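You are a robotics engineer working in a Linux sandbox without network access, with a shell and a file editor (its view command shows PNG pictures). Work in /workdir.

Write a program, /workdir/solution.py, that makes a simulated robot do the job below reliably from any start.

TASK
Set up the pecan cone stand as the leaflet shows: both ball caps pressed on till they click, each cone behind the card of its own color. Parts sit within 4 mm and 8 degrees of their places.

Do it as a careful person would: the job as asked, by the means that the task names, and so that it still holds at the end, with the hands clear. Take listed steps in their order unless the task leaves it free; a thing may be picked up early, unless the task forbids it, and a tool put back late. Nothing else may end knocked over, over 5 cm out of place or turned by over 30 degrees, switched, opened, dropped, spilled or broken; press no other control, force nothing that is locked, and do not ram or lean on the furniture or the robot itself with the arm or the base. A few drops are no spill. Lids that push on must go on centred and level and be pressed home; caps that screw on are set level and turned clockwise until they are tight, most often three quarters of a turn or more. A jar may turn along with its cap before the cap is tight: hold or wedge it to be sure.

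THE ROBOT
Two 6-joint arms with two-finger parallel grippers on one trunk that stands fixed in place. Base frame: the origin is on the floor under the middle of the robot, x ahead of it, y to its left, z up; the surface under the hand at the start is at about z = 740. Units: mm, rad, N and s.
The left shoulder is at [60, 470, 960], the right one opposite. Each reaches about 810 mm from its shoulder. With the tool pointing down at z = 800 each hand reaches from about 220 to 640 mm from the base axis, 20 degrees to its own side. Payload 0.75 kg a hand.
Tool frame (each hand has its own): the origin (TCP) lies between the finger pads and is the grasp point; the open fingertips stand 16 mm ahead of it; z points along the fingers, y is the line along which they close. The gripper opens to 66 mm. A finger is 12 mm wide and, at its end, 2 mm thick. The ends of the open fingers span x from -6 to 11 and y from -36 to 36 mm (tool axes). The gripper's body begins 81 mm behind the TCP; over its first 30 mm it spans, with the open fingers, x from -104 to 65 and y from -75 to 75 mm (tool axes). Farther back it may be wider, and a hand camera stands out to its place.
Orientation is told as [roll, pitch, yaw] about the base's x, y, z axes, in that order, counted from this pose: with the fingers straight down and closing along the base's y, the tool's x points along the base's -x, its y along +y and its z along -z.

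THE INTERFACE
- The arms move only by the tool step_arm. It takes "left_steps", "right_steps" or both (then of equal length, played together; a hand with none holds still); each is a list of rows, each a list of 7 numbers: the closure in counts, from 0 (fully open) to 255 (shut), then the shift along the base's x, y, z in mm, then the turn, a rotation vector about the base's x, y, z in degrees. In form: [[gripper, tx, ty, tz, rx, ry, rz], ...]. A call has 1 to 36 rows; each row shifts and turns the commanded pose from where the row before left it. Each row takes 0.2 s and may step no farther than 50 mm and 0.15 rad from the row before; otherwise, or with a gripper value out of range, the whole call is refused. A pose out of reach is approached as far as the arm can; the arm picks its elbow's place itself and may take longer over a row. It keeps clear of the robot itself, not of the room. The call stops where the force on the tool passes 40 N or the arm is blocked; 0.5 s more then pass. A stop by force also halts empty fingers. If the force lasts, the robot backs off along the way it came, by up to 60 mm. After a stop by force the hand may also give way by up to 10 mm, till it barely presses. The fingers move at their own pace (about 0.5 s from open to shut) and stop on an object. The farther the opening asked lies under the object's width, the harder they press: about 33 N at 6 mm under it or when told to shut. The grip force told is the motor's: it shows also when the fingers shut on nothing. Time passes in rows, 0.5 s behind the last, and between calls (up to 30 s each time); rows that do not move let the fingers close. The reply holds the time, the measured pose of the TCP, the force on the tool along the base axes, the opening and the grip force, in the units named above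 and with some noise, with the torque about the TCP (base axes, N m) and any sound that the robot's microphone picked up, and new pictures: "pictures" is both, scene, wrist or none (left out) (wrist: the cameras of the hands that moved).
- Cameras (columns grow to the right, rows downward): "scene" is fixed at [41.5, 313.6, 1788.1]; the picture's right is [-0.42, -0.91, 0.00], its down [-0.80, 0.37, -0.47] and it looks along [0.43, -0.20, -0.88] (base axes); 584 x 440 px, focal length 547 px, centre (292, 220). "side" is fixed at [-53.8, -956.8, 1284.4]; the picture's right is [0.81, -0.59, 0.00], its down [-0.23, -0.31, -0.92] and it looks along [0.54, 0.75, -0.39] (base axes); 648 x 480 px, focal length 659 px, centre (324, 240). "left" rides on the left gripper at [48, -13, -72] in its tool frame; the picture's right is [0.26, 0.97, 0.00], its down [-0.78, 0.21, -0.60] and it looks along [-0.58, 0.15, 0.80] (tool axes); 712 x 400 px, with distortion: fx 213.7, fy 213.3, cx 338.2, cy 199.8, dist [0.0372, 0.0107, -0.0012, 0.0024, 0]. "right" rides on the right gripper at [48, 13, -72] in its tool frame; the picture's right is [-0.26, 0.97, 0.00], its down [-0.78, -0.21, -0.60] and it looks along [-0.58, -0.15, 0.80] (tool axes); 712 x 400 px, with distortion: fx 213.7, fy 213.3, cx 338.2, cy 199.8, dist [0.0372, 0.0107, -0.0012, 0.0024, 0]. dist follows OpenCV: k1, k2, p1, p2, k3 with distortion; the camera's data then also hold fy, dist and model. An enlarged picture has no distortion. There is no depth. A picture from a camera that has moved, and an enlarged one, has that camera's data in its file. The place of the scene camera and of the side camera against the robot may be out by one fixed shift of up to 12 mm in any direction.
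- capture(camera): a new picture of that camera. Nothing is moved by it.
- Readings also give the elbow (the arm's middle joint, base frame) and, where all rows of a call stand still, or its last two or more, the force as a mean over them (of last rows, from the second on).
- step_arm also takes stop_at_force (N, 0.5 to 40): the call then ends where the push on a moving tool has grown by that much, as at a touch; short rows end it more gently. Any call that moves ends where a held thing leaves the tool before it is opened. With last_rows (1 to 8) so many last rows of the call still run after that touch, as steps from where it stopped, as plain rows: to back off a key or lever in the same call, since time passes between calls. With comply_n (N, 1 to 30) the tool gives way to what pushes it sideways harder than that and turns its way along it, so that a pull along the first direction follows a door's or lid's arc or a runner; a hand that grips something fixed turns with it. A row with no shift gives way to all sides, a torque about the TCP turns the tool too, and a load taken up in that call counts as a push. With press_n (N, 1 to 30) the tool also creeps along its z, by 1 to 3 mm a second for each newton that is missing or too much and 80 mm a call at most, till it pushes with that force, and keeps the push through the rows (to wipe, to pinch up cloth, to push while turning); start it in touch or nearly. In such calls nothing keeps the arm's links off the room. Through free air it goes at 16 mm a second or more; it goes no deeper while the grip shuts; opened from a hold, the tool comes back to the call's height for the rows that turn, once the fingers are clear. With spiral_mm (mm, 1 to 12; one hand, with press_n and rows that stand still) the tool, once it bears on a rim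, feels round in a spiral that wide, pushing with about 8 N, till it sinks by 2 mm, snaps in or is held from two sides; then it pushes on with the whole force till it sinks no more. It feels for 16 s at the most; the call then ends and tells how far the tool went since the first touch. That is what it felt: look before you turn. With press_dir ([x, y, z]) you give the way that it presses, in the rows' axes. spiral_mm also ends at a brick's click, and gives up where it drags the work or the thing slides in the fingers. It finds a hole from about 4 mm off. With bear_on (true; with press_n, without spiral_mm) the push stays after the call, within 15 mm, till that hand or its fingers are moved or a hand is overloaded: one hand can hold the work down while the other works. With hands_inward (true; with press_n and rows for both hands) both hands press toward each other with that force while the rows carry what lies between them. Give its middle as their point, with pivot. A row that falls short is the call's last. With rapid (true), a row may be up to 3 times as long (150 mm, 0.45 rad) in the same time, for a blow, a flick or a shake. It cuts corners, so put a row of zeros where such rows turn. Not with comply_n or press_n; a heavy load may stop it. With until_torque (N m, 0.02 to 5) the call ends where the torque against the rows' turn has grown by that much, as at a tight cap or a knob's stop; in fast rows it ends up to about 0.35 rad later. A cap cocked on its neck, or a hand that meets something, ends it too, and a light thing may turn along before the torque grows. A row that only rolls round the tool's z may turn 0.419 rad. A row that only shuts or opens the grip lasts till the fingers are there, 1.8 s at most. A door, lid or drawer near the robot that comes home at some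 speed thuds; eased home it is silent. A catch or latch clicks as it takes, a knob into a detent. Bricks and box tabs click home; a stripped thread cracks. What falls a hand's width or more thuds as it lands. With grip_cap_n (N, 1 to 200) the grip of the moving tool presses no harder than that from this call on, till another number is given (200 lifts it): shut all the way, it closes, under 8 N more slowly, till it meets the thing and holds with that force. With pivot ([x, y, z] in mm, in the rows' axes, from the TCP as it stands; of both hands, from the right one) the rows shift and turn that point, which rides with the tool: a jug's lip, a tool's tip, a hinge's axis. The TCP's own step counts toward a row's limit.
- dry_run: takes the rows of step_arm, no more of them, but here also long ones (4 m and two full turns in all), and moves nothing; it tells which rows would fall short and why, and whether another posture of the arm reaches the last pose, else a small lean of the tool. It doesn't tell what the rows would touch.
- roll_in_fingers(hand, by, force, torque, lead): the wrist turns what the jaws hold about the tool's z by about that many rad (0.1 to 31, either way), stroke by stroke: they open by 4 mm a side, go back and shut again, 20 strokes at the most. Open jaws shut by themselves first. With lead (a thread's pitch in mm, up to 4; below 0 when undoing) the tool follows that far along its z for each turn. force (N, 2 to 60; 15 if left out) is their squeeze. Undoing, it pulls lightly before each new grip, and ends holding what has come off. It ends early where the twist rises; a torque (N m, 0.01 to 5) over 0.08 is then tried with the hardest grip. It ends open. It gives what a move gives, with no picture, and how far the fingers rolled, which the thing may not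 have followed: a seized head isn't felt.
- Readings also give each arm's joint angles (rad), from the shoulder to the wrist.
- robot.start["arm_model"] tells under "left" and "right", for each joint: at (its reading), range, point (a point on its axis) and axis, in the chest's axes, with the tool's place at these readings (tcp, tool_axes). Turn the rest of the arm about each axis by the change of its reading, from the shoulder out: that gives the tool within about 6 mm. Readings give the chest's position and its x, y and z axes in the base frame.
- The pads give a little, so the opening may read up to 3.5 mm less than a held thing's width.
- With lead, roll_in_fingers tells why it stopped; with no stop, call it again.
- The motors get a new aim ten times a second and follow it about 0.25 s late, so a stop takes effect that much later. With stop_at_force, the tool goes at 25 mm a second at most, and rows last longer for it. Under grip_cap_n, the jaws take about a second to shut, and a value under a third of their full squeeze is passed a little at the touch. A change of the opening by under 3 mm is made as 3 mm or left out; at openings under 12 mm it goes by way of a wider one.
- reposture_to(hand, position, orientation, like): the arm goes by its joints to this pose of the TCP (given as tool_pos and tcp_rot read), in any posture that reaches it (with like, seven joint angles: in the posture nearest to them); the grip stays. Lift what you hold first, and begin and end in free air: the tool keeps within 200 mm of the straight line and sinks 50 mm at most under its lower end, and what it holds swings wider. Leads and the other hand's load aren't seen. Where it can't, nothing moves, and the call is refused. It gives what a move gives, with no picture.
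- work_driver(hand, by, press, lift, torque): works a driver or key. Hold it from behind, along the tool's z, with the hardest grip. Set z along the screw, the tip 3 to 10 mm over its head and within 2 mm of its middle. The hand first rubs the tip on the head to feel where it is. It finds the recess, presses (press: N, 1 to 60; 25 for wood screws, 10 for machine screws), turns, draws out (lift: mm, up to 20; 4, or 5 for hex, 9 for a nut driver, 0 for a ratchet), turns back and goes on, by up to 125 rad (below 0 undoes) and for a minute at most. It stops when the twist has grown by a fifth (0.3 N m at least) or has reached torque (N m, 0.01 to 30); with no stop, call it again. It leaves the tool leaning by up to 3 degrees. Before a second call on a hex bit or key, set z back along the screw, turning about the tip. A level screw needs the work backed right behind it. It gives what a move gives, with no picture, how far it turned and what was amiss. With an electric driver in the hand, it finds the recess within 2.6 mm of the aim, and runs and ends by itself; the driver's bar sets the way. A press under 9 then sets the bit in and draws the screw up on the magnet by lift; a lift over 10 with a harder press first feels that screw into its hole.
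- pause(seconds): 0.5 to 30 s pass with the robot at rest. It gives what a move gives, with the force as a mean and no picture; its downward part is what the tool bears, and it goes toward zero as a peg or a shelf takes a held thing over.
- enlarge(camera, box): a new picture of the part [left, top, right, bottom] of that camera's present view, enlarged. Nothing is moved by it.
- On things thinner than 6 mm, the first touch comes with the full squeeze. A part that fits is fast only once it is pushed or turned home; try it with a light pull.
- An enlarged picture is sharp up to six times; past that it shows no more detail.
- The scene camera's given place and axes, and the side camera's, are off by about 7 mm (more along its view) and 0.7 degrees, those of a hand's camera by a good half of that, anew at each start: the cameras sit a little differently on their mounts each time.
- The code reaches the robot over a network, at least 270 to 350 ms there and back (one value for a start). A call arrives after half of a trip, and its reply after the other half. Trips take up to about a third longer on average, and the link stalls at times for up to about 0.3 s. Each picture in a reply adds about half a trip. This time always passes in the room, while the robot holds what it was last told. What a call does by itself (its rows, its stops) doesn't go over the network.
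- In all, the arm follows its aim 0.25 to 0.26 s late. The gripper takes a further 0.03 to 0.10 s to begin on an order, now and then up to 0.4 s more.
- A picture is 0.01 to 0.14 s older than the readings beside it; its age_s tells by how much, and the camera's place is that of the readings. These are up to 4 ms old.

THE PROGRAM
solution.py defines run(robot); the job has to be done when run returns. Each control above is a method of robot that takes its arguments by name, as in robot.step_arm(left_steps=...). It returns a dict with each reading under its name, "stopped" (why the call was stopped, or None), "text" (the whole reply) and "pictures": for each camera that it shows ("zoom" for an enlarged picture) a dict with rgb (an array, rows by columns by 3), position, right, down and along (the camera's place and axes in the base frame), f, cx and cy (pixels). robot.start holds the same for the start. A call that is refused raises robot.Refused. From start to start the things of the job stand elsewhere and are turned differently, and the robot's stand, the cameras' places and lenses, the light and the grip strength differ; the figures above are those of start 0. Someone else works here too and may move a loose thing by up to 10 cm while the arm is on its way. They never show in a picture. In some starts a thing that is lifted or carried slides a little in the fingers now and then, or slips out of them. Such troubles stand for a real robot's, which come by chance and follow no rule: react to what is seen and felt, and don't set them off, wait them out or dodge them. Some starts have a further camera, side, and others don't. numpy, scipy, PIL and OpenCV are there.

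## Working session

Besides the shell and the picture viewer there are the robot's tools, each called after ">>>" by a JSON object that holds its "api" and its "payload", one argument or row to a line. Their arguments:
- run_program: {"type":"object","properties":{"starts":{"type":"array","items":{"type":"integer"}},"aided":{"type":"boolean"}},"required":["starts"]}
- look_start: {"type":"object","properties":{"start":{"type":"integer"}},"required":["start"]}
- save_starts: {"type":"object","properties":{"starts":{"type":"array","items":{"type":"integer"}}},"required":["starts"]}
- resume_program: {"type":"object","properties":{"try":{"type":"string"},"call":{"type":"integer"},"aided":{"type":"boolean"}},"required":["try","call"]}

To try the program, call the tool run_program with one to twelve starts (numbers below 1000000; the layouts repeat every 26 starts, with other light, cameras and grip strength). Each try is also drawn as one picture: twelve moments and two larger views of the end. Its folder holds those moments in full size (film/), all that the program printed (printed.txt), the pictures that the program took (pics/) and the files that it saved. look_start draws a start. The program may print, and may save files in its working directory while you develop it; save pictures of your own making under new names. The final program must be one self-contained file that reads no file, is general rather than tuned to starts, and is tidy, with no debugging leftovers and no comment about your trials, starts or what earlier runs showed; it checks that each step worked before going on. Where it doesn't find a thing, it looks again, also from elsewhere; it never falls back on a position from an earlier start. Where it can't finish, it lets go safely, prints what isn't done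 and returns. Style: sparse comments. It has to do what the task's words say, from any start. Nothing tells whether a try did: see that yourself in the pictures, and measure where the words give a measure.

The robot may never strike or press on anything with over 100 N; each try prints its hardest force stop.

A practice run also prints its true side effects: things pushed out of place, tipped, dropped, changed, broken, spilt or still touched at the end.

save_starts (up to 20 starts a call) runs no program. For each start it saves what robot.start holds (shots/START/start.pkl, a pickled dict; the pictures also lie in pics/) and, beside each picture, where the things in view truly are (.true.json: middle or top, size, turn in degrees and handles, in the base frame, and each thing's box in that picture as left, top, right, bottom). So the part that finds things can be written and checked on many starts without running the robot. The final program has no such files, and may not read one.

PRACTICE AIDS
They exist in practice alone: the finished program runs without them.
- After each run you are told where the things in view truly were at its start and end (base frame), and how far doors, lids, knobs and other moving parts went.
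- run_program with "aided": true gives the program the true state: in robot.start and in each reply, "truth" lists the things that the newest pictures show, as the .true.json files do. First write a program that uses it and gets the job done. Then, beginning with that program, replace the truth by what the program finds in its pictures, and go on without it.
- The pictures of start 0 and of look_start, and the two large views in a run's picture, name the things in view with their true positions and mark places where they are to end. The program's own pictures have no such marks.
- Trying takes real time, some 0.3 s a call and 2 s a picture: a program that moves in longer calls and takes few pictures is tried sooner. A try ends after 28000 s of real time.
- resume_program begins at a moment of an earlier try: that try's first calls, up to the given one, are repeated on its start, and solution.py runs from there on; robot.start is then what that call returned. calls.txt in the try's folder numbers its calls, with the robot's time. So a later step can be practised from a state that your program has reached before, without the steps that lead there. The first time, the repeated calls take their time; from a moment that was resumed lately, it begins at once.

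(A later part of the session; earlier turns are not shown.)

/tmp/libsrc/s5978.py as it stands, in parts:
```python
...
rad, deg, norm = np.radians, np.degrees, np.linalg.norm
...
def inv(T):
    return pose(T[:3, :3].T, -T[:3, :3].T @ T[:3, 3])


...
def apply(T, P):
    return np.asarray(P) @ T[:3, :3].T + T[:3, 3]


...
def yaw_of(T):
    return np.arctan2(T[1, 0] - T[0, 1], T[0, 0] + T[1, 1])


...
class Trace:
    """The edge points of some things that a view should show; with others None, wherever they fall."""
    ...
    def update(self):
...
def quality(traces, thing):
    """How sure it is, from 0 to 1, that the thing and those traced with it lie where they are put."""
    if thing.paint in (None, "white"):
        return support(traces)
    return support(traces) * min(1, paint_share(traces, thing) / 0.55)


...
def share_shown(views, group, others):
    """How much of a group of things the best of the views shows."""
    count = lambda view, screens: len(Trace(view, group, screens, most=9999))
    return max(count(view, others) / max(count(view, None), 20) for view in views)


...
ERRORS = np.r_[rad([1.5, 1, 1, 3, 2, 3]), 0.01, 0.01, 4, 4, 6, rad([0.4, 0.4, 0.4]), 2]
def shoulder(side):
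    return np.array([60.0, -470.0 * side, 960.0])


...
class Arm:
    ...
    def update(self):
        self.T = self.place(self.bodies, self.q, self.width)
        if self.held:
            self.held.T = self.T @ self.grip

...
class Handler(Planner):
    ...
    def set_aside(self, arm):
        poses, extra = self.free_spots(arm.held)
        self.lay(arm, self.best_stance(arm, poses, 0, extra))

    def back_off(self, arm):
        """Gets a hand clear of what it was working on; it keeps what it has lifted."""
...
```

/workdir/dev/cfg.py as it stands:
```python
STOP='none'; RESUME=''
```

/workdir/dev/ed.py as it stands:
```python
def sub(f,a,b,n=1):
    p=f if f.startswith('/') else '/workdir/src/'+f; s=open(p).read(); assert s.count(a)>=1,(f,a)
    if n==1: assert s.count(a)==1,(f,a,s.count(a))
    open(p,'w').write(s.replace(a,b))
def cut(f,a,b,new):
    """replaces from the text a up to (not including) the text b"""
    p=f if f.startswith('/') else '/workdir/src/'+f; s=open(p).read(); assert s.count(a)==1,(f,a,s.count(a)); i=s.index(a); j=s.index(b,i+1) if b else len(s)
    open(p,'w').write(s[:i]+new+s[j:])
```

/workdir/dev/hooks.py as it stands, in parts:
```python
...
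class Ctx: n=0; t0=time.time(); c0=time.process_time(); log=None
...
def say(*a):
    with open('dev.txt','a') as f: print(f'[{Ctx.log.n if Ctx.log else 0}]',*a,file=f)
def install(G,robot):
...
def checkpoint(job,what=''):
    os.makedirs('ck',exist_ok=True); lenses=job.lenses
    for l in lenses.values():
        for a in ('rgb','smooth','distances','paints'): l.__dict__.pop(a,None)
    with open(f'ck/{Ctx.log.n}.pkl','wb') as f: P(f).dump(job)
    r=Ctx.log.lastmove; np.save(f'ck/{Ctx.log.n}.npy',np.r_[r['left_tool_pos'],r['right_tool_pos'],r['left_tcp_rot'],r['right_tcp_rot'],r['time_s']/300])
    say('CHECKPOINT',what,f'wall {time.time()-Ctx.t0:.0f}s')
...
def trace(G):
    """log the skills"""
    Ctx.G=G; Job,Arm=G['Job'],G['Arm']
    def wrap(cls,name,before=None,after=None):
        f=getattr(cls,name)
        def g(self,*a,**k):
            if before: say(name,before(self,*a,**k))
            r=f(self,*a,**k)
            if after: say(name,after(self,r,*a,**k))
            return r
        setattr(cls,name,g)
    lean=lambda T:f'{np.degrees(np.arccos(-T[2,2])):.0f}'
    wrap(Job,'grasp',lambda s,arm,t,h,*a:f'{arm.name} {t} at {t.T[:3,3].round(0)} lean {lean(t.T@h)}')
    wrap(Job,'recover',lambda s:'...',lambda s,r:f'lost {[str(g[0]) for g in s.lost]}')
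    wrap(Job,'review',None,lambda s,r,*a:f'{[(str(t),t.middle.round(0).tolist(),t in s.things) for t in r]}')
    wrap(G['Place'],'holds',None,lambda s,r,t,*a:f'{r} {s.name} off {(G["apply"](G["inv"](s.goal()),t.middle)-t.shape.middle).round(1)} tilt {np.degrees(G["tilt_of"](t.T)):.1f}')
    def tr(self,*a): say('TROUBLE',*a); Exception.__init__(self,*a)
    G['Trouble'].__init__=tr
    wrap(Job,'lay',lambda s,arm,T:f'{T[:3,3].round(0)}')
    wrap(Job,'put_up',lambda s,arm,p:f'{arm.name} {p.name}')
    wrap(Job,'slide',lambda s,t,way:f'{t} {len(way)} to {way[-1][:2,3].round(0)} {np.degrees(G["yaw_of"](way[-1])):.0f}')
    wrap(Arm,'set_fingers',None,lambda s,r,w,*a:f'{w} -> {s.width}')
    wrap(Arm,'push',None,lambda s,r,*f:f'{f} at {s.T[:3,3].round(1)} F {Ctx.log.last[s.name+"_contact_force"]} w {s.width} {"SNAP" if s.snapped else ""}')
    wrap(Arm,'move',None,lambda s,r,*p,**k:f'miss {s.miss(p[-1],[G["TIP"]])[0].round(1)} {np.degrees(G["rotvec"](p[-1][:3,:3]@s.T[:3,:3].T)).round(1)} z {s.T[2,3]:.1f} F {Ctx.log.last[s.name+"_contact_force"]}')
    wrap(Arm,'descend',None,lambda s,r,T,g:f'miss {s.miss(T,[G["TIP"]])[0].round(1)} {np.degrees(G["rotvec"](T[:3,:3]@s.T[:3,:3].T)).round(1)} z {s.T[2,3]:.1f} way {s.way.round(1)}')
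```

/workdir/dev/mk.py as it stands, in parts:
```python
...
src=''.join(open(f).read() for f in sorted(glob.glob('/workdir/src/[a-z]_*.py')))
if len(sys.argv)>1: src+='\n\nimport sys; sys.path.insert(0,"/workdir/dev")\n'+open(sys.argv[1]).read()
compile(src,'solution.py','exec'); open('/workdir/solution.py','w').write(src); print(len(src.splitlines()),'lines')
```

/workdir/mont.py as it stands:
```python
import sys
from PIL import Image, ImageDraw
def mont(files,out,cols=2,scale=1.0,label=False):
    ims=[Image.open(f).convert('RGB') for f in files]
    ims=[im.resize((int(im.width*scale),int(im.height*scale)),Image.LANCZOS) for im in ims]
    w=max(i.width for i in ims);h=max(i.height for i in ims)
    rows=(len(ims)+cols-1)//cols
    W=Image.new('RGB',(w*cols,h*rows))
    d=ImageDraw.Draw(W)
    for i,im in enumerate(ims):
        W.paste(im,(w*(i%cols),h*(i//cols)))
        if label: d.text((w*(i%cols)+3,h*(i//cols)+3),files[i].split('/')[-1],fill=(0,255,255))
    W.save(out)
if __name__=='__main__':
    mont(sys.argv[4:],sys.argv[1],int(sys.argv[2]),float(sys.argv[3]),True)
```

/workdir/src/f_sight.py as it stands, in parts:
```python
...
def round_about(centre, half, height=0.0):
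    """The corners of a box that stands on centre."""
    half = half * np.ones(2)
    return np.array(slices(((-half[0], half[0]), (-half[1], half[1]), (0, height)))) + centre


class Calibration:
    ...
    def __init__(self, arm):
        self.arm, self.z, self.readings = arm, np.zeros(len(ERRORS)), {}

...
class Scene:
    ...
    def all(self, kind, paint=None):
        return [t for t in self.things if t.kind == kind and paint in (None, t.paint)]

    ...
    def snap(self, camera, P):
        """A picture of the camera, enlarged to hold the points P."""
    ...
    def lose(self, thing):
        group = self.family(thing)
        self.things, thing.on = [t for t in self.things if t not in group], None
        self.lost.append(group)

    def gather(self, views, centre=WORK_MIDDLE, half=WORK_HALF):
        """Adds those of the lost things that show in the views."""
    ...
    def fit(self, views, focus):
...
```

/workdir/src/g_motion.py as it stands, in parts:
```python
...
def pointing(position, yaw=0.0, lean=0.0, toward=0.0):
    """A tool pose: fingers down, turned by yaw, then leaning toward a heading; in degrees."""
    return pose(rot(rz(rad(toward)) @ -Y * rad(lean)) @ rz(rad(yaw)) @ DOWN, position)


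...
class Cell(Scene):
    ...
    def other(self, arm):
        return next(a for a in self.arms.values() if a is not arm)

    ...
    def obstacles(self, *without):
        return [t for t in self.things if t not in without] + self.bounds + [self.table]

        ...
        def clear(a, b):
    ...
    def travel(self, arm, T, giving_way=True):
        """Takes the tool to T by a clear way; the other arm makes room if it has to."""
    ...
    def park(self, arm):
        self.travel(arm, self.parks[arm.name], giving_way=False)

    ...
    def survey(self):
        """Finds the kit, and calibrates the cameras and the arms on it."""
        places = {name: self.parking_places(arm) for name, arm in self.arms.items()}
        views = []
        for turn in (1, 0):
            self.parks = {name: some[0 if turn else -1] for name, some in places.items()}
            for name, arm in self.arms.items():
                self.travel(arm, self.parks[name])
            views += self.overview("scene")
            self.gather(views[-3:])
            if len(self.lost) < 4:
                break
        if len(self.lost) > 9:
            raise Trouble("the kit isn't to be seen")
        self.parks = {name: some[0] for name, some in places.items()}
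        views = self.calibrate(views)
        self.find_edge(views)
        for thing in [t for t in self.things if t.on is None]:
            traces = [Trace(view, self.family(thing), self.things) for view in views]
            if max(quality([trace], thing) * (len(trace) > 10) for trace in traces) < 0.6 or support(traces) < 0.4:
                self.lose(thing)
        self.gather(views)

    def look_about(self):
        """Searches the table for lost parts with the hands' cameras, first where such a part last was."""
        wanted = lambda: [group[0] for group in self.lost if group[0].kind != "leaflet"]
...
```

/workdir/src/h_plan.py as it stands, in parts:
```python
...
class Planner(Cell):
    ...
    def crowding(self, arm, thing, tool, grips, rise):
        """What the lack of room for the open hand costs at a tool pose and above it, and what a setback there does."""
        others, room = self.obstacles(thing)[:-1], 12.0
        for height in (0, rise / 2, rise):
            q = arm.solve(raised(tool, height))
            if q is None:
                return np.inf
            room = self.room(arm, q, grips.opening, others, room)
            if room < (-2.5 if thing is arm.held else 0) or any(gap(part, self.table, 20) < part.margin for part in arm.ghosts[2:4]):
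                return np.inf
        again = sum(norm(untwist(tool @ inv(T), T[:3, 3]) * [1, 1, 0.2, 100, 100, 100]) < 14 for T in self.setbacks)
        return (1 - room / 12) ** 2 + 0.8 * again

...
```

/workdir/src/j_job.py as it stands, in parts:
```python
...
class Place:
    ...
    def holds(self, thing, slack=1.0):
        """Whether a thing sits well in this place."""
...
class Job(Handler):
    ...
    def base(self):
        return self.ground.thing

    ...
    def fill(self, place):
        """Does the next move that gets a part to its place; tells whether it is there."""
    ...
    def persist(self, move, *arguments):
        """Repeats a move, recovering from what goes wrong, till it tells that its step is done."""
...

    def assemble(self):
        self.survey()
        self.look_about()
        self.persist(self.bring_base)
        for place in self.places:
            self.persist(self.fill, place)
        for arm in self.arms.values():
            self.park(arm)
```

```bash
cd /workdir && cat > /tmp/e2.py <<'EOF'
import sys; sys.path.insert(0,'/workdir/dev')
from ed import *
sub('h_plan.py','''        others, room = self.obstacles(thing)[:-1], 12.0
''','''        others, room = self.obstacles(thing)[:-1], 12.0
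        least = -2.5 * (thing is arm.held) - 3.0 * (thing.kind == "card")
''')
sub('h_plan.py','''            if room < (-2.5 if thing is arm.held else 0) or any(''','''            if room < least or any(''')
sub('f_sight.py','''self.arm, self.z, self.readings = arm, np.zeros(len(ERRORS)), {}''','''self.arm, self.z, self.readings = arm, arm.errors / ERRORS, {}''')
cut('j_job.py','    def assemble(self):',None,'''    def inspect(self):
        """Looks the stand over from its front, and frees the places whose parts are amiss; tells whether none is."""
        arm = min(self.arms.values(), key=lambda arm: apply(inv(self.base.T), shoulder(arm.side))[1])
        self.park(self.other(arm))
        toward = deg(yaw_of(self.base.T)) + 90
        for back, lean in ((-230, 50), (-180, 35), (-130, 15)):
            with suppress(Trouble):
                self.travel(arm, pointing(apply(self.base.T, (0, back, 350 + back)), toward, lean, toward))
                break
        P = round_about(self.base.T[:3, 3], 130, 245)
        views = [self.snap(camera, P) for camera in (arm.name, *self.fixed)]
        self.park(arm)
        views += [self.snap(camera, P) for camera in self.fixed]
        self.fit(views, {self.base: 2})
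        for place in self.places:
            thing = place.thing
            others = [t for t in self.things if t is not thing]
            sure = quality([Trace(view, [thing], others) for view in views], thing)
            missing = sure < 0.25 and share_shown(views, [thing], others) > 0.3
            if missing or sure > 0.6 and not place.holds(thing, 1.2):
                print(f"the {place.name} is out of place")
                place.thing = None
                if missing:
                    self.lose(thing)
        return all(place.thing for place in self.places)

    def assemble(self):
        self.persist(self.survey)
        self.persist(self.bring_base)
        for _ in range(3):
            for place in self.places:
                if not place.thing:
                    self.persist(self.fill, place)
            if self.inspect():
                return

    def stand_down(self):
        """Lets go of everything and gets the hands clear."""
        for arm in self.arms.values():
            with suppress(Trouble, self.robot.Refused):
                self.back_off(arm)
                if arm.held:
                    self.set_aside(arm)
        for arm in self.arms.values():
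            with suppress(Trouble, self.robot.Refused):
                self.park(arm)


def run(robot):
    job = Job(robot)
    try:
        job.assemble()
    except (Trouble, robot.Refused) as trouble:
        print(f"giving up: {trouble}")
        job.stand_down()
    undone = [place.name for place in job.places if not place.thing]
    print("not done: " + ", ".join(undone) if undone else "the stand is set up")
''')
sub('g_motion.py','''                self.lose(thing)
        self.gather(views)
''','''                self.lose(thing)
        self.gather(views)
        self.look_about()
        return True
''')
EOF
python3 /tmp/e2.py
cat > dev/t6.py <<'EOF'
import hooks,os,traceback
from hooks import say
_run=run
def run(robot):
    robot=hooks.install(globals(),robot); hooks.trace(globals())
    cfg={}; exec(open('/workdir/dev/cfg.py').read(),cfg)
    for name in ('survey','bring_base','fill','inspect'):
        def wrapped(self,*a,f=getattr(Job,name),name=name):
            r=f(self,*a); hooks.checkpoint(self,a[0].name if a else name); return r
        setattr(Job,name,wrapped)
    init=Job.__init__
    def init2(self,robot):
        init(self,robot)
        if cfg.get('ONLY'):
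            every=self.places; only=[p for p in every if any(w in p.name for w in cfg['ONLY'])]; fill=self.fill
            self.fill=lambda p: fill(p) if p in only else True
            self.inspect=lambda: True
    Job.__init__=init2
    try: _run(robot)
    except Exception: say(traceback.format_exc()); print('CRASH',traceback.format_exc()[-200:])
EOF
sed -i 's/^    lean=lambda T/    lean=lambda T/' dev/hooks.py
python3 - <<'EOF'
import sys; sys.path.insert(0,'/workdir/dev')
from ed import *
sub('/workdir/dev/hooks.py',"    with open(f'ck/{Ctx.log.n}.pkl','wb') as f: P(f).dump(job)\n","    keep={k:job.__dict__.pop(k) for k in ('fill','inspect') if k in job.__dict__}\n    with open(f'ck/{Ctx.log.n}.pkl','wb') as f: P(f).dump(job)\n    job.__dict__.update(keep)\n")
EOF
echo "ONLY=('card',)" > dev/cfg.py; python3 dev/mk.py dev/t6.py
```

```text
2288 lines
```

>>> {"api": "run_program", "payload": {
  "starts": [0,27]
}}

```text
start 0: the program ran to its end; ended at 1034 s after 478 calls; force stops 0; side effects: none; picture: runs/029_start0/film.png
truly, at the start (base frame, mm): stand base middle [592.0, 70.0, 748.0], turned -85.0 degrees; end board middle [510.0, -123.0, 812.0], turned -86.0 degrees; cone shelf middle [355.0, 70.0, 745.0], turned -90.0 degrees; sign post middle [558.0, -220.0, 788.0], turned -86.0 degrees; end board middle [513.0, -173.0, 812.0], turned -86.0 degrees; cone shelf middle [441.0, 55.0, 745.0], turned -92.0 degrees; sign post middle [474.0, -225.0, 788.0], turned -86.0 degrees; sign board middle [516.0, -409.0, 762.0], turned -164.0 degrees; red pecan cone middle [455.0, 255.0, 753.0], turned -90.0 degrees; red pecan cone middle [615.0, 331.0, 753.0], turned -90.0 degrees; red flavor card middle [524.0, -286.0, 766.0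], turned -86.0 degrees; green pecan cone middle [455.0, 331.0, 753.0], turned -90.0 degrees; green pecan cone middle [615.0, 407.0, 753.0], turned -90.0 degrees; green flavor card middle [572.0, -283.0, 766.0], turned -86.0 degrees; blue pecan cone middle [455.0, 407.0, 753.0], turned -90.0 degrees; blue pecan cone middle [615.0, 255.0, 753.0], turned -90.0 degrees
truly, at the end (base frame, mm): stand base middle [450.0, 14.0, 748.0], turned -6.0 degrees; end board middle [509.0, -123.0, 812.0], turned -87.0 degrees; cone shelf middle [329.0, 349.0, 745.0], turned 90.0 degrees; sign post middle [556.0, -220.0, 788.0], turned -87.0 degrees; end board middle [512.0, -173.0, 812.0], turned -87.0 degrees; cone shelf middle [317.0, 351.0, 755.0], turned 90.0 degrees; sign post middle [472.0, -225.0, 788.0], turned -87.0 degrees; sign board middle [516.0, -409.0, 762.0], turned -164.0 degrees; red pecan cone middle [455.0, 255.0, 753.0], turned -90.0 degrees; red pecan cone middle [615.0, 331.0, 753.0], turned -90.0 degrees; red flavor card middle [522.0, -286.0, 766.0], turned -87.0 degrees; green pecan cone middle [455.0, 331.0, 753.0], turned -90.0 degrees; green pecan cone middle [615.0, 407.0, 753.0], turned -90.0 degrees; green flavor card middle [333.0, -442.0, 741.0], turned 89.0 degrees; blue pecan cone middle [455.0, 407.0, 753.0], turned -90.0 degrees; blue pecan cone middle [615.0, 255.0, 753.0], turned -90.0 degrees
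the blue card doesn't go in; looking again
the green card isn't to be seen where it should be; looking again
the green card sits awkwardly in the fingers; looking again
the green card sits awkwardly in the fingers; looking again
the green card sits awkwardly in the fingers; looking again
the green card sits awkwardly in the fingers; looking again
the green card sits awkwardly in the fingers; looking again
the green card sits awkwardly in the fingers; looking again
the green card sits awkwardly in the fingers; looking again
the green card sits awkwardly in the fingers; looking again
giving up: the green card sits awkwardly in the fingers
not done: left end board, right end board, front shelf, back shelf, left ball cap, right ball cap, blue back cone, green back cone, red back cone, left sign post, right sign post, sign, blue front cone, green front cone, red front cone, green card, red card

start 27: the program ran to its end; ended at 860 s after 359 calls; force stops 0; side effects: none; picture: runs/029_start27/film.png
truly, at the start (base frame, mm): stand base middle [558.0, 71.0, 748.0], turned -90.0 degrees; end board middle [506.0, -129.0, 812.0], turned -90.0 degrees; cone shelf middle [290.0, 131.0, 745.0], turned -91.0 degrees; sign post middle [548.0, -229.0, 788.0], turned -90.0 degrees; end board middle [506.0, -179.0, 812.0], turned -90.0 degrees; cone shelf middle [400.0, 61.0, 745.0], turned -88.0 degrees; sign post middle [464.0, -230.0, 788.0], turned -90.0 degrees; sign board middle [754.0, -259.0, 762.0], turned -35.0 degrees; red pecan cone middle [405.0, 255.0, 753.0], turned -90.0 degrees; red pecan cone middle [565.0, 331.0, 753.0], turned -90.0 degrees; red flavor card middle [510.0, -293.0, 766.0], turned -90.0 degrees; green pecan cone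 middle [405.0, 331.0, 753.0], turned -90.0 degrees; green pecan cone middle [565.0, 407.0, 753.0], turned -90.0 degrees; green flavor card middle [558.0, -293.0, 766.0], turned -90.0 degrees; blue pecan cone middle [405.0, 407.0, 753.0], turned -90.0 degrees; blue pecan cone middle [565.0, 255.0, 753.0], turned -90.0 degrees
truly, at the end (base frame, mm): stand base middle [391.0, 36.0, 748.0], turned -12.0 degrees; end board middle [506.0, -130.0, 812.0], turned -90.0 degrees; cone shelf middle [274.0, 332.0, 745.0], turned -89.0 degrees; sign post middle [547.0, -230.0, 788.0], turned -90.0 degrees; end board middle [505.0, -180.0, 812.0], turned -90.0 degrees; cone shelf middle [286.0, 332.0, 755.0], turned 91.0 degrees; sign post middle [463.0, -229.0, 788.0], turned -90.0 degrees; sign board middle [754.0, -259.0, 762.0], turned -35.0 degrees; red pecan cone middle [405.0, 255.0, 753.0], turned -90.0 degrees; red pecan cone middle [565.0, 331.0, 753.0], turned -90.0 degrees; red flavor card middle [310.0, -22.0, 766.0], turned -12.0 degrees; green pecan cone middle [405.0, 331.0, 753.0], turned -90.0 degrees; green pecan cone middle [565.0, 407.0, 753.0], turned -90.0 degrees; green flavor card middle [377.0, -36.0, 766.0], turned -12.0 degrees; blue pecan cone middle [405.0, 407.0, 753.0], turned -90.0 degrees; blue pecan cone middle [565.0, 255.0, 753.0], turned -90.0 degrees
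the blue card doesn't go in; looking again
not done: left end board, right end board, front shelf, back shelf, left ball cap, right ball cap, blue back cone, green back cone, red back cone, left sign post, right sign post, sign, blue front cone, green front cone, red front cone
```

```bash
cd /workdir && awk '/grasp right blue card/{f=1} f' runs/029_start0/dev.txt | grep -v "descend\|^ " | cut -c1-230 | head -75
```

```text
[112] grasp right blue card at [ 478. -287.  746.] lean 10
[113] set_fingers 14 -> 14.1
[115] look14 right0.85 blue card 0.92 d[-0.   0.2  0. ] [ 0.   0.  -0.3] rb[-0.   0.3 -1.2]0.21 0.3s
[117] review []
[119] move miss [-0.7 -0.9 -0.9] [-0.1 -0.  -0.1] z 797.3 F [0.6, 1.0, 2.3]
[120] set_fingers 0 -> 0.6
[121] move miss [-0.7 -1.3  0.3] [-0.  -0.  -0.1] z 809.4 F [0.6, 0.3, -5.2]
[122] move miss [-1.3 -1.  -0. ] [-0.  -0.   0.2] z 824.4 F [-0.1, 0.4, -6.8]
[122] put_up right blue card
[127] look15 right0.89,scene0.93,side0.79 blue card 0.89 d[ 0.7  0.4 -0.2] [-0.   0.  -0.3] | base 0.90 d[-0.  -0.3  0. ] [ 0.  -0.  -0.1] rb[ 0.1  0.5 -0.1]0.07 1.0s
[131] look16 right0.86,scene0.92,side0.79 blue card 0.87 d[-0.3 -0.   0.1] [-0.   0.1  0.1] | base 0.86 d[0.1 0.1 0. ] [ 0. -0.  0.] rb[-0.1  0.5 -0.2]0.09 0.8s
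[134] move miss [ 0.4  0.2 -0.5] [ 0.   0.  -0.1] z 801.9 F [2.3, 0.9, 3.0]
[135] move miss [-2.3  0.5 -4.7] [-0.1  0.1 -0.4] z 799.1 F [-9.1, -9.9, 4.7]
[136] push (4, 4, 4, 0, 0) at [497.7 -54.  798.7] F [3.2, 3.1, 3.7] w 0.6 
[137] push (7, 7, 7, 0, 0) at [497.5 -53.6 798.4] F [5.9, 5.9, 3.7] w 0.6 
[138] push (11, 11, 11, 0, 0) at [497.1 -53.7 798.1] F [-1.6, -2.2, 3.4] w 0.6 
[141] look17 right0.82,scene0.88,side0.79 blue card 0.73 d[-0.9  1.  -0.3] [2.4 1.1 0.1] | base 0.86 d[ 1.1  1.3 -0. ] [ 0.  -0.   0.5] rb[-0.3  0.3 -0.5]0.08 2.3s
[141] holds False blue card off [-0.1 -4.1  1.4] tilt 7.7
[142] move miss [2.2 1.  7.8] [ 0.8 -0.6  0.2] z 805.2 F [3.3, 5.2, -9.8]
[147] move miss [-1.2 -1.5 -4.6] [-0.4  0.1 -0. ] z 806.0 F [-8.6, -9.2, 6.0]
[148] move miss [ 1.  -0.5  0.4] [ 0.3 -0.2 -0.3] z 811.6 F [1.0, 1.2, -5.7]
[153] move miss [-1.8 -0.8 -4.3] [-0.3  0.2 -0.1] z 805.7 F [-8.1, -9.7, 4.3]
[154] move miss [-0.4 -1.   0. ] [-0. -0. -0.] z 811.9 F [4.5, 3.2, -5.4]
[158] look18 right0.67,scene0.69,side0.76 blue card 0.90 d[0.9 2.5 1. ] [ 3.4 -0.6  0.1] | base 0.56 d[-2.5 -2.7  0. ] [ 0.  -0.  -0.1] rb[ 0.5  0.5 -0.5]0.17 2.0s
[160] move miss [-1.2 -2.1 -5.2] [-0.3  0.4 -0.2] z 806.3 F [-7.4, -6.6, 6.1]
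[161] move miss [-0.2 -0.7 -0.3] [ 0.2 -0.1 -0.4] z 812.6 F [5.0, 4.2, -5.5]
[164] move miss [-1.5 -1.7 -4.4] [-0.1  0.2 -0.2] z 805.6 F [0.4, 0.4, 11.2]
[165] move miss [0.1 0.5 0.5] [ 0.2 -0.4 -0.1] z 811.2 F [1.7, 1.1, -6.0]
[169] move miss [-0.2 -1.6 -4.6] [-0.1  0.  -0.2] z 805.7 F [-0.3, -1.6, 9.9]
[170] move miss [-0.   0.2  1.4] [ 0.1 -0.3  0.1] z 810.3 F [0.5, 0.9, -5.1]
[174] look19 right0.69,scene0.71,side0.75 blue card 0.87 d[-0.8  0.1  0.3] [0.2 1.  0.5] | base 0.57 d[-0.2  0.  -0. ] [ 0.  -0.   0.1] rb[ 0.3  0.4 -0.4]0.19 2.2s
[176] move miss [-1.  -1.6 -5.3] [-0.2  0.4 -0.3] z 806.2 F [-1.0, -1.1, 6.7]
[177] move miss [ 0.2  0.6 -0.7] [ 0.  -0.2  0. ] z 812.9 F [0.4, -0.6, -5.6]
[180] move miss [-0.7 -1.8 -8. ] [-0.4  0.3  0.1] z 808.9 F [-3.7, -4.5, 9.6]
[181] move miss [ 0.8 -0.   0.8] [ 0.1 -0.2 -0. ] z 814.1 F [0.9, 0.9, -5.8]
[183] move miss [-0.9 -3.1 -8.1] [-0.6  0.7  0.2] z 809.0 F [-2.1, -3.0, 10.2]
[184] move miss [0.1 0.7 1. ] [ 0.1 -0.4  0.3] z 814.0 F [1.4, 0.3, -5.3]
[188] look20 right0.67,scene0.69,side0.75 blue card 0.87 d[-0.8 -0.1 -3.4] [-0.9  1.6 -0.3] | base 0.54 d[0.2 0.  0. ] [ 0. -0. -0.] rb[ 0.5  0.3 -0.6]0.25 1.9s
[192] move miss [ 0.5 -0.6 -4.6] [-0.2 -0.1 -0.1] z 808.6 F [-7.4, -6.2, 6.5]
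[193] move miss [ 1.  -0.6  0.4] [ 0.3 -0.2 -0.3] z 814.2 F [2.9, 2.5, -6.2]
[196] move miss [-0.2 -0.7 -4.4] [-0.3  0.  -0. ] z 808.4 F [-3.4, -3.8, 7.6]
[197] move miss [ 0.  -0.   1.5] [ 0.4 -0.3 -0.2] z 813.0 F [1.3, 0.4, -5.3]
[201] move miss [-1.  -1.  -4.5] [-0.3  0.2  0.2] z 808.5 F [2.4, 1.7, 7.4]
[202] move miss [-0.1 -0.1  0.3] [ 0.3 -0.2 -0.1] z 814.2 F [1.9, 1.4, -5.4]
[206] look21 right0.66,scene0.70,side0.76 blue card 0.89 d[-1.3  0.7  0. ] [0.9 1.4 0.7] | base 0.57 d[-0.2  0.   0. ] [-0.   0.   0.1] rb[ 0.3  0.4 -0.6]0.21 2.2s
[211] move miss [-1.5 -2.7 -4.8] [-0.2  0.4 -0.1] z 808.9 F [2.5, 2.8, 8.5]
[212] move miss [-0.3  0.5  0.2] [ 0.4 -0.1 -0.2] z 814.7 F [1.7, 1.9, -5.3]
[215] move miss [-0.4 -1.1 -4.2] [-0.2  0.2  0.1] z 808.3 F [-2.6, -4.9, 8.5]
[216] move miss [-0.9 -0.2  0.7] [ 0.1 -0.2  0.2] z 813.9 F [2.1, 2.0, -5.2]
[218] move miss [-1.  -0.2 -4.2] [-0.3  0.  -0.1] z 808.2 F [-3.8, -3.4, 8.3]
[219] move miss [ 0.2 -0.5  0.8] [ 0.  -0.2 -0.2] z 813.7 F [1.3, 1.6, -6.2]
[223] look22 right0.65,scene0.67,side0.75 blue card 0.88 d[-0.9  0.2  0.3] [0.2 1.3 0.2] | base 0.56 d[0. 0. 0.] [-0.   0.  -0.1] rb[ 0.4  0.4 -0.5]0.26 1.9s
[225] move miss [-0.2 -1.6 -5. ] [-0.4  0.2 -0.2] z 808.9 F [0.0, 0.3, 6.3]
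[226] move miss [0.3 0.1 0.6] [ 0.4 -0.1 -0.1] z 814.3 F [0.5, 0.3, -6.6]
[230] move miss [-1.8 -1.2 -4.2] [-0.   0.2  0.1] z 808.1 F [-4.4, -4.9, 5.0]
[231] move miss [-0.2  0.5  1.4] [ 0.4 -0.2  0.1] z 813.1 F [1.6, 1.2, -5.6]
[233] move miss [-0.2 -0.  -3.4] [-0.  0.  0.] z 807.3 F [-4.2, -5.5, 7.6]
[234] move miss [ 0.3 -0.6 -0.6] [ 0.1 -0.3 -0.1] z 815.0 F [4.1, 3.3, -5.1]
[234] TROUBLE the blue card doesn't go in
[234] recover ...
[244] review []
[244] recover lost []
[244] put_up right blue card
[248] look23 right0.89,scene0.96,side0.79 blue card 0.94 d[-1.6  0.8  0.1] [0.4 3.5 0.6] | base 0.89 d[ 6.3 -0.4  0. ] [-0.   0.   0.1] rb[ 0.1  0.7 -0.1]0.09 2.1s
[252] look24 right0.89,scene0.93,side0.78 blue card 0.91 d[-0.1 -0.4 -0.5] [ 0. -0. -0.] | base 0.87 d[-0.  -0.1  0. ] [ 0. -0. -0.] rb[ 0.3  0.3 -0.8]0.15 0.7s
[256] move miss [-0.2  0.3  0.4] [ 0.1 -0.1  0. ] z 803.1 F [0.6, 0.6, 3.5]
[257] move miss [-0.6  1.3 -2.7] [ 0.2  0.1 -0.3] z 799.2 F [-7.8, -8.9, 5.4]
[258] push (4, 4, 4, 0, 0) at [499.1 -55.9 798.8] F [-2.3, -2.4, 2.2] w 0.6 
[261] look25 right0.89,scene0.94,side0.79 blue card 0.84 d[0.2 2.4 0.6] [3.2 0.  0.1] | base 0.90 d[ 0.1  0.3 -0. ] [ 0.  -0.   0.1] rb[-0.1  0.7 -0.5]0.13 1.9s
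[261] holds True blue card off [ 0.8 -2.4  0.6] tilt 8.6
[262] set_fingers 14 -> 13.7
[263] move miss [-0.4  0.2  0.1] [ 0.3 -0.2  0.1] z 823.7 F [2.9, 2.3, -5.7]
[266] look26 right0.87,scene0.94,side0.76 blue card 0.88 d[-0.2 -0.1 -0.4] [-2.  -0.  -0.6] rb[0.2 0.6 0.3]0.22 2.0s
[266] holds True blue card off [ 0.5 -1.8  0.3] tilt 6.6
[266] CHECKPOINT blue card wall 580s
```

```bash
cd /workdir && awk '/grasp right green card/{f=1} f' runs/029_start0/dev.txt | grep -v "descend\|^ " | cut -c1-230 | head -20; echo; awk '/grasp right green card/{f=1} f' runs/029_start27/dev.txt | grep -v "descend\|^ " | cut -c1-230 | head -60
```

```text
[266] grasp right green card at [ 574. -281.  746.] lean 0
[267] set_fingers 14 -> 13.7
[269] look27 right0.74 green card 0.95 d[-0.5  0.   0. ] [ 0.   0.  -0.1] rb[0.3 0.4 0.2]0.27 0.3s
[271] review []
[273] move miss [ 0.1 -0.7 -1.2] [-0.1  0.   0.1] z 797.2 F [0.4, -0.4, 3.2]
[274] set_fingers 0 -> 0.6
[275] move miss [-0.5 -1.1 -0.5] [-0.  -0.2  0.2] z 807.4 F [3.6, 2.7, -5.4]
[276] move miss [-0.2 -0.6  0.7] [-0.   0.  -0.1] z 821.7 F [1.4, -0.2, -6.2]
[276] put_up right green card
[280] look28 right0.90,scene0.98,side0.75 green card 0.90 d[ 0.3 -0.2  5.5] [-0.   0.6 -0.1] | base 0.87 d[0.5 0.2 0. ] [ 0. -0. -0.] rb[0.5 0.8 0.3]0.04 2.3s
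[284] look29 right0.89,scene0.98,side0.76 green card 0.90 d[-0.5 -0.3 -1. ] [-0.   0.1 -0.1] | base 0.86 d[-0.2 -0.1 -0. ] [-0.  0.  0.] rb[ 0.2  0.6 -0.3]0.17 0.9s
[286] move miss [ 0.4 -0.2  1.1] [ 0.1 -0.   0. ] z 795.6 F [0.4, 0.5, 3.5]
[287] move miss [-1.   1.2 -3.7] [-0.1  0.1 -0. ] z 793.4 F [-6.8, -8.4, 8.0]
[288] push (4, 4, 4, 0, 0) at [437.9 -49.8 793. ] F [3.1, 2.3, 3.5] w 0.6 
[289] push (7, 7, 7, 0, 0) at [437.5 -50.4 792.6] F [-4.2, -3.6, 3.4] w 0.6 
[292] look30 right0.86,scene0.88,side0.75 green card 0.75 d[-0.6  1.3  0.7] [2.3 0.  0.5] | base 0.83 d[0.7 1.  0. ] [ 0.  -0.   0.1] rb[-0.1  0.5 -0.4]0.16 2.3s
[292] holds False green card off [-0.8 -4.3  1.5] tilt 8.3
[293] move miss [2.8 1.9 7. ] [ 0.6 -0.8 -0.3] z 800.0 F [2.2, 3.8, -10.9]
[297] move miss [-0.6 -0.8 -4.5] [-0.   0.1  0.1] z 800.5 F [-1.4, -2.2, 8.1]
[298] move miss [ 1.5 -0.1  0.8] [ 0.2 -0.3 -0.2] z 805.7 F [1.6, 1.5, -6.4]

[295] grasp right green card at [ 552. -300.  746.] lean 0
[296] set_fingers 14 -> 13.7
[299] look29 right0.91 green card 0.94 d[0.1 0.1 0. ] [0. 0. 0.] rb[-0.2  0.2 -1.2]0.36 0.2s
[301] review []
[305] move miss [-0.3 -0.9 -0.3] [ 0.1 -0.   0.1] z 796.4 F [0.1, 1.0, 3.9]
[306] set_fingers 0 -> 0.6
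[307] move miss [-1.6 -0.9  0.6] [ 0.1 -0.3 -0.2] z 808.5 F [1.1, 0.5, -4.4]
[308] move miss [-1.  -1.  -0.6] [-0.   0.1  0. ] z 824.0 F [0.9, 1.3, -6.0]
[308] put_up right green card
[312] look30 right0.90,scene0.90,side0.83 green card 0.93 d[-2.1  0.4 -2.2] [0.  0.2 0.1] | base 0.85 d[-0.3  0.1 -0. ] [ 0.  -0.   0.1] rb[-1.1  0.8  0.8]0.69 1.8s
[316] look31 right0.87,scene0.90,side0.91 green card 0.97 d[ 0.3 -0.4  0.1] [ 0.  -0.2 -0. ] | base 0.84 d[ 0.1 -0.1  0. ] [-0. -0.  0.] rb[-0.7  0.3 -0.4]0.28 0.6s
[319] move miss [ 0.3  0.2 -0.5] [ 0.   0.1 -0. ] z 802.0 F [0.9, 1.3, 4.0]
[320] move miss [-0.2  0.1 -2.1] [ 0.  -0.1 -0. ] z 796.7 F [-6.8, -8.9, 5.8]
[321] push (4, 4, 4, 0, 0) at [376.3 -45.9 796.4] F [-2.1, -4.6, 3.9] w 0.7 
[324] look32 right0.87,scene0.89,side0.92 green card 0.93 d[1.5 0.1 0.6] [ 1.5 -1.3 -0.2] | base 0.84 d[-0.2  0.1 -0. ] [-0.  0.  0.] rb[-0.  -0.2 -0.6]0.05 0.7s
[324] holds True green card off [ 1.3 -3.2  0.6] tilt 7.2
[325] set_fingers 14 -> 13.7
[326] move miss [1.  0.2 2.4] [ 0.2 -0.3 -0.4] z 818.3 F [1.1, 0.7, -5.0]
[329] look33 right0.89,scene0.89,side0.91 green card 0.96 d[-0.7  1.3  0.3] [-0.3  1.   0.2] rb[-0.4 -0.1 -0.5]0.21 1.7s
[329] holds True green card off [ 0.6 -1.9  0.8] tilt 6.7
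[329] CHECKPOINT green card wall 680s
[329] grasp right red card at [ 504. -300.  746.] lean 0
[330] set_fingers 14 -> 13.7
[332] look34 right0.88 red card 0.95 d[-0.2  0.5  0. ] [0. 0. 0.] rb[-0.1  0.  -2. ]0.34 0.2s
[334] review []
[336] move miss [ 2.5 -0.1  0.6] [ 0.2 -0.7  0.1] z 795.4 F [-2.6, -1.7, 2.7]
[337] set_fingers 0 -> 0.7
[338] move miss [ 0.4 -0.4  0.2] [ 0.  -0.4  0.1] z 807.9 F [1.5, 0.6, -6.9]
[339] move miss [-0.2 -0.9  0.7] [ 0.1 -0.1 -0.1] z 822.2 F [1.5, 0.4, -5.6]
[339] put_up right red card
[343] look35 right0.92,scene0.87,side0.88 red card 0.49 d[-1.7  0.5 -3.6] [ 0.3 -0.5  0.1] | base 0.89 d[-0.3  0.3  0. ] [-0.  0. -0.] rb[-1.   0.6  1.4]0.84 1.8s
[347] look36 right0.86,scene0.86,side0.92 red card 0.46 d[ 0.4 -0.4  0.1] [-0.   0.2 -0.1] | base 0.87 d[ 0.1 -0.2  0. ] [-0.  0.  0.] rb[-0.8  0.3  0.8]0.67 1.4s
[349] move miss [ 0.6 -0.1 -1.2] [-0.  -0.2 -0.1] z 804.4 F [1.6, 3.0, 2.7]
[350] move miss [ 0.2 -0.1 -2.2] [ 0.  -0.2  0.1] z 798.4 F [-5.1, -8.8, 5.6]
[351] push (4, 4, 4, 0, 0) at [309.4 -30.7 797.6] F [-0.8, -2.4, 3.2] w 0.6 
[354] look37 right0.87,scene0.83,side0.92 red card 0.84 d[ 1.1 -0.6  1. ] [0.8 0.2 0. ] | base 0.86 d[0.3 0.2 0. ] [ 0.  -0.  -0.1] rb[-0.4 -0.   0.8]0.58 0.8s
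[354] holds True red card off [ 0.4 -3.6  0.3] tilt 6.2
[355] set_fingers 14 -> 13.7
[356] move miss [0.6 0.2 2.4] [ 0.2 -0.2 -0. ] z 819.3 F [0.1, 0.4, -6.5]
[359] look38 right0.88,scene0.85,side0.89 red card 0.93 d[-0.1  2.4  0.1] [ 0.7 -0.3  0.1] rb[-0.8  0.2  0.6]0.61 2.0s
[359] holds True red card off [-0.3 -1.6  0.4] tilt 7.0
[359] CHECKPOINT red card wall 730s
```

```bash
cd /workdir && awk '/grasp right green card/{f=1} f' runs/029_start0/dev.txt | grep  "look\|TROUBLE\|holds\|!!\|lay" | cut -c1-230 | head -24; python3 mont.py /tmp/m.png 1 0.75 runs/029_start0/looks/030.jpg runs/029_start0/looks/031.jpg runs/029_start27/looks/035.jpg
```

```text
[269] look27 right0.74 green card 0.95 d[-0.5  0.   0. ] [ 0.   0.  -0.1] rb[0.3 0.4 0.2]0.27 0.3s
[280] look28 right0.90,scene0.98,side0.75 green card 0.90 d[ 0.3 -0.2  5.5] [-0.   0.6 -0.1] | base 0.87 d[0.5 0.2 0. ] [ 0. -0. -0.] rb[0.5 0.8 0.3]0.04 2.3s
[284] look29 right0.89,scene0.98,side0.76 green card 0.90 d[-0.5 -0.3 -1. ] [-0.   0.1 -0.1] | base 0.86 d[-0.2 -0.1 -0. ] [-0.  0.  0.] rb[ 0.2  0.6 -0.3]0.17 0.9s
[292] look30 right0.86,scene0.88,side0.75 green card 0.75 d[-0.6  1.3  0.7] [2.3 0.  0.5] | base 0.83 d[0.7 1.  0. ] [ 0.  -0.   0.1] rb[-0.1  0.5 -0.4]0.16 2.3s
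[292] holds False green card off [-0.8 -4.3  1.5] tilt 8.3
[307] look31 right0.87,scene0.96,side0.76 green card 0.89 d[0.4 2.1 0.3] [ 3.4 -0.2 -0.4] | base 0.85 d[ 2.8 -1.9  0. ] [ 0.  -0.  -0.9] rb[-0.2  0.5 -0.3]0.14 2.5s
[316] look32 right0.88,scene0.97,side0.74 green card 0.86 d[0.3 2.1 0.5] [ 4.6 -0.4  0.1] | base 0.85 d[1.  1.3 0. ] [ 0.  -0.   0.1] rb[-0.1  0.3 -0.4]0.09 0.7s
[316] holds False green card off [ 0.2 -3.3  1.2] tilt 10.8
[331] look33 right0.88,scene0.97,side0.77 green card 0.89 d[-0.2  0.9 -0.1] [ 1.2  0.  -0.1] | base 0.87 d[ 1.9 -3.6  0. ] [-0.   0.  -0.9] rb[-0.2  0.5 -0.2]0.15 2.4s
[340] look34 right0.88,scene0.98,side0.75 green card 0.86 d[0.4 2.3 0.6] [ 4.5 -0.5  0. ] | base 0.86 d[0.4 0.3 0. ] [ 0.  -0.   0.1] rb[-0.1  0.7 -0.3]0.13 0.9s
[340] holds False green card off [-0.1 -3.3  1.2] tilt 10.0
[354] look35 right0.87,scene0.98,side0.77 green card 0.90 d[-0.3  0.7 -0.3] [ 1.2 -0.  -0.1] | base 0.86 d[ 3.1 -2.9  0. ] [ 0.  -0.  -0.4] rb[-0.3  0.6 -0.3]0.16 1.6s
[363] look36 right0.87,scene0.97,side0.74 green card 0.85 d[0.5 2.1 0.6] [ 4.4 -0.6  0. ] | base 0.85 d[-0.  -0.3  0. ] [-0. -0.  0.] rb[-0.3  0.6 -0.4]0.10 0.7s
[363] holds False green card off [ 0.1 -3.4  1.3] tilt 10.1
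[378] look37 right0.81,scene0.92,side0.76 green card 0.67 d[-1.6  0.4 -1.6] [-1.8  0.7  0.2] | base 0.88 d[ 2.9 -3.7  0. ] [-0.   0.  -0.8] rb[-0.1  0.5 -0.3]0.34 2.6s
[394] look38 right0.71,scene0.87,side0.71 green card 0.43 d[0.5 0.6 1.7] [1.7 0.1 0.3] | base 0.80 d[2.4 3.6 0. ] [-0.  -0.   0.4] rb[-0.5 -0.1  0.5]0.90 2.3s
[394] TROUBLE the green card isn't to be seen where it should be
[404] TROUBLE the green card sits awkwardly in the fingers
[413] TROUBLE the green card sits awkwardly in the fingers
[422] TROUBLE the green card sits awkwardly in the fingers
[431] TROUBLE the green card sits awkwardly in the fingers
[440] TROUBLE the green card sits awkwardly in the fingers
[449] TROUBLE the green card sits awkwardly in the fingers
[458] TROUBLE the green card sits awkwardly in the fingers
```

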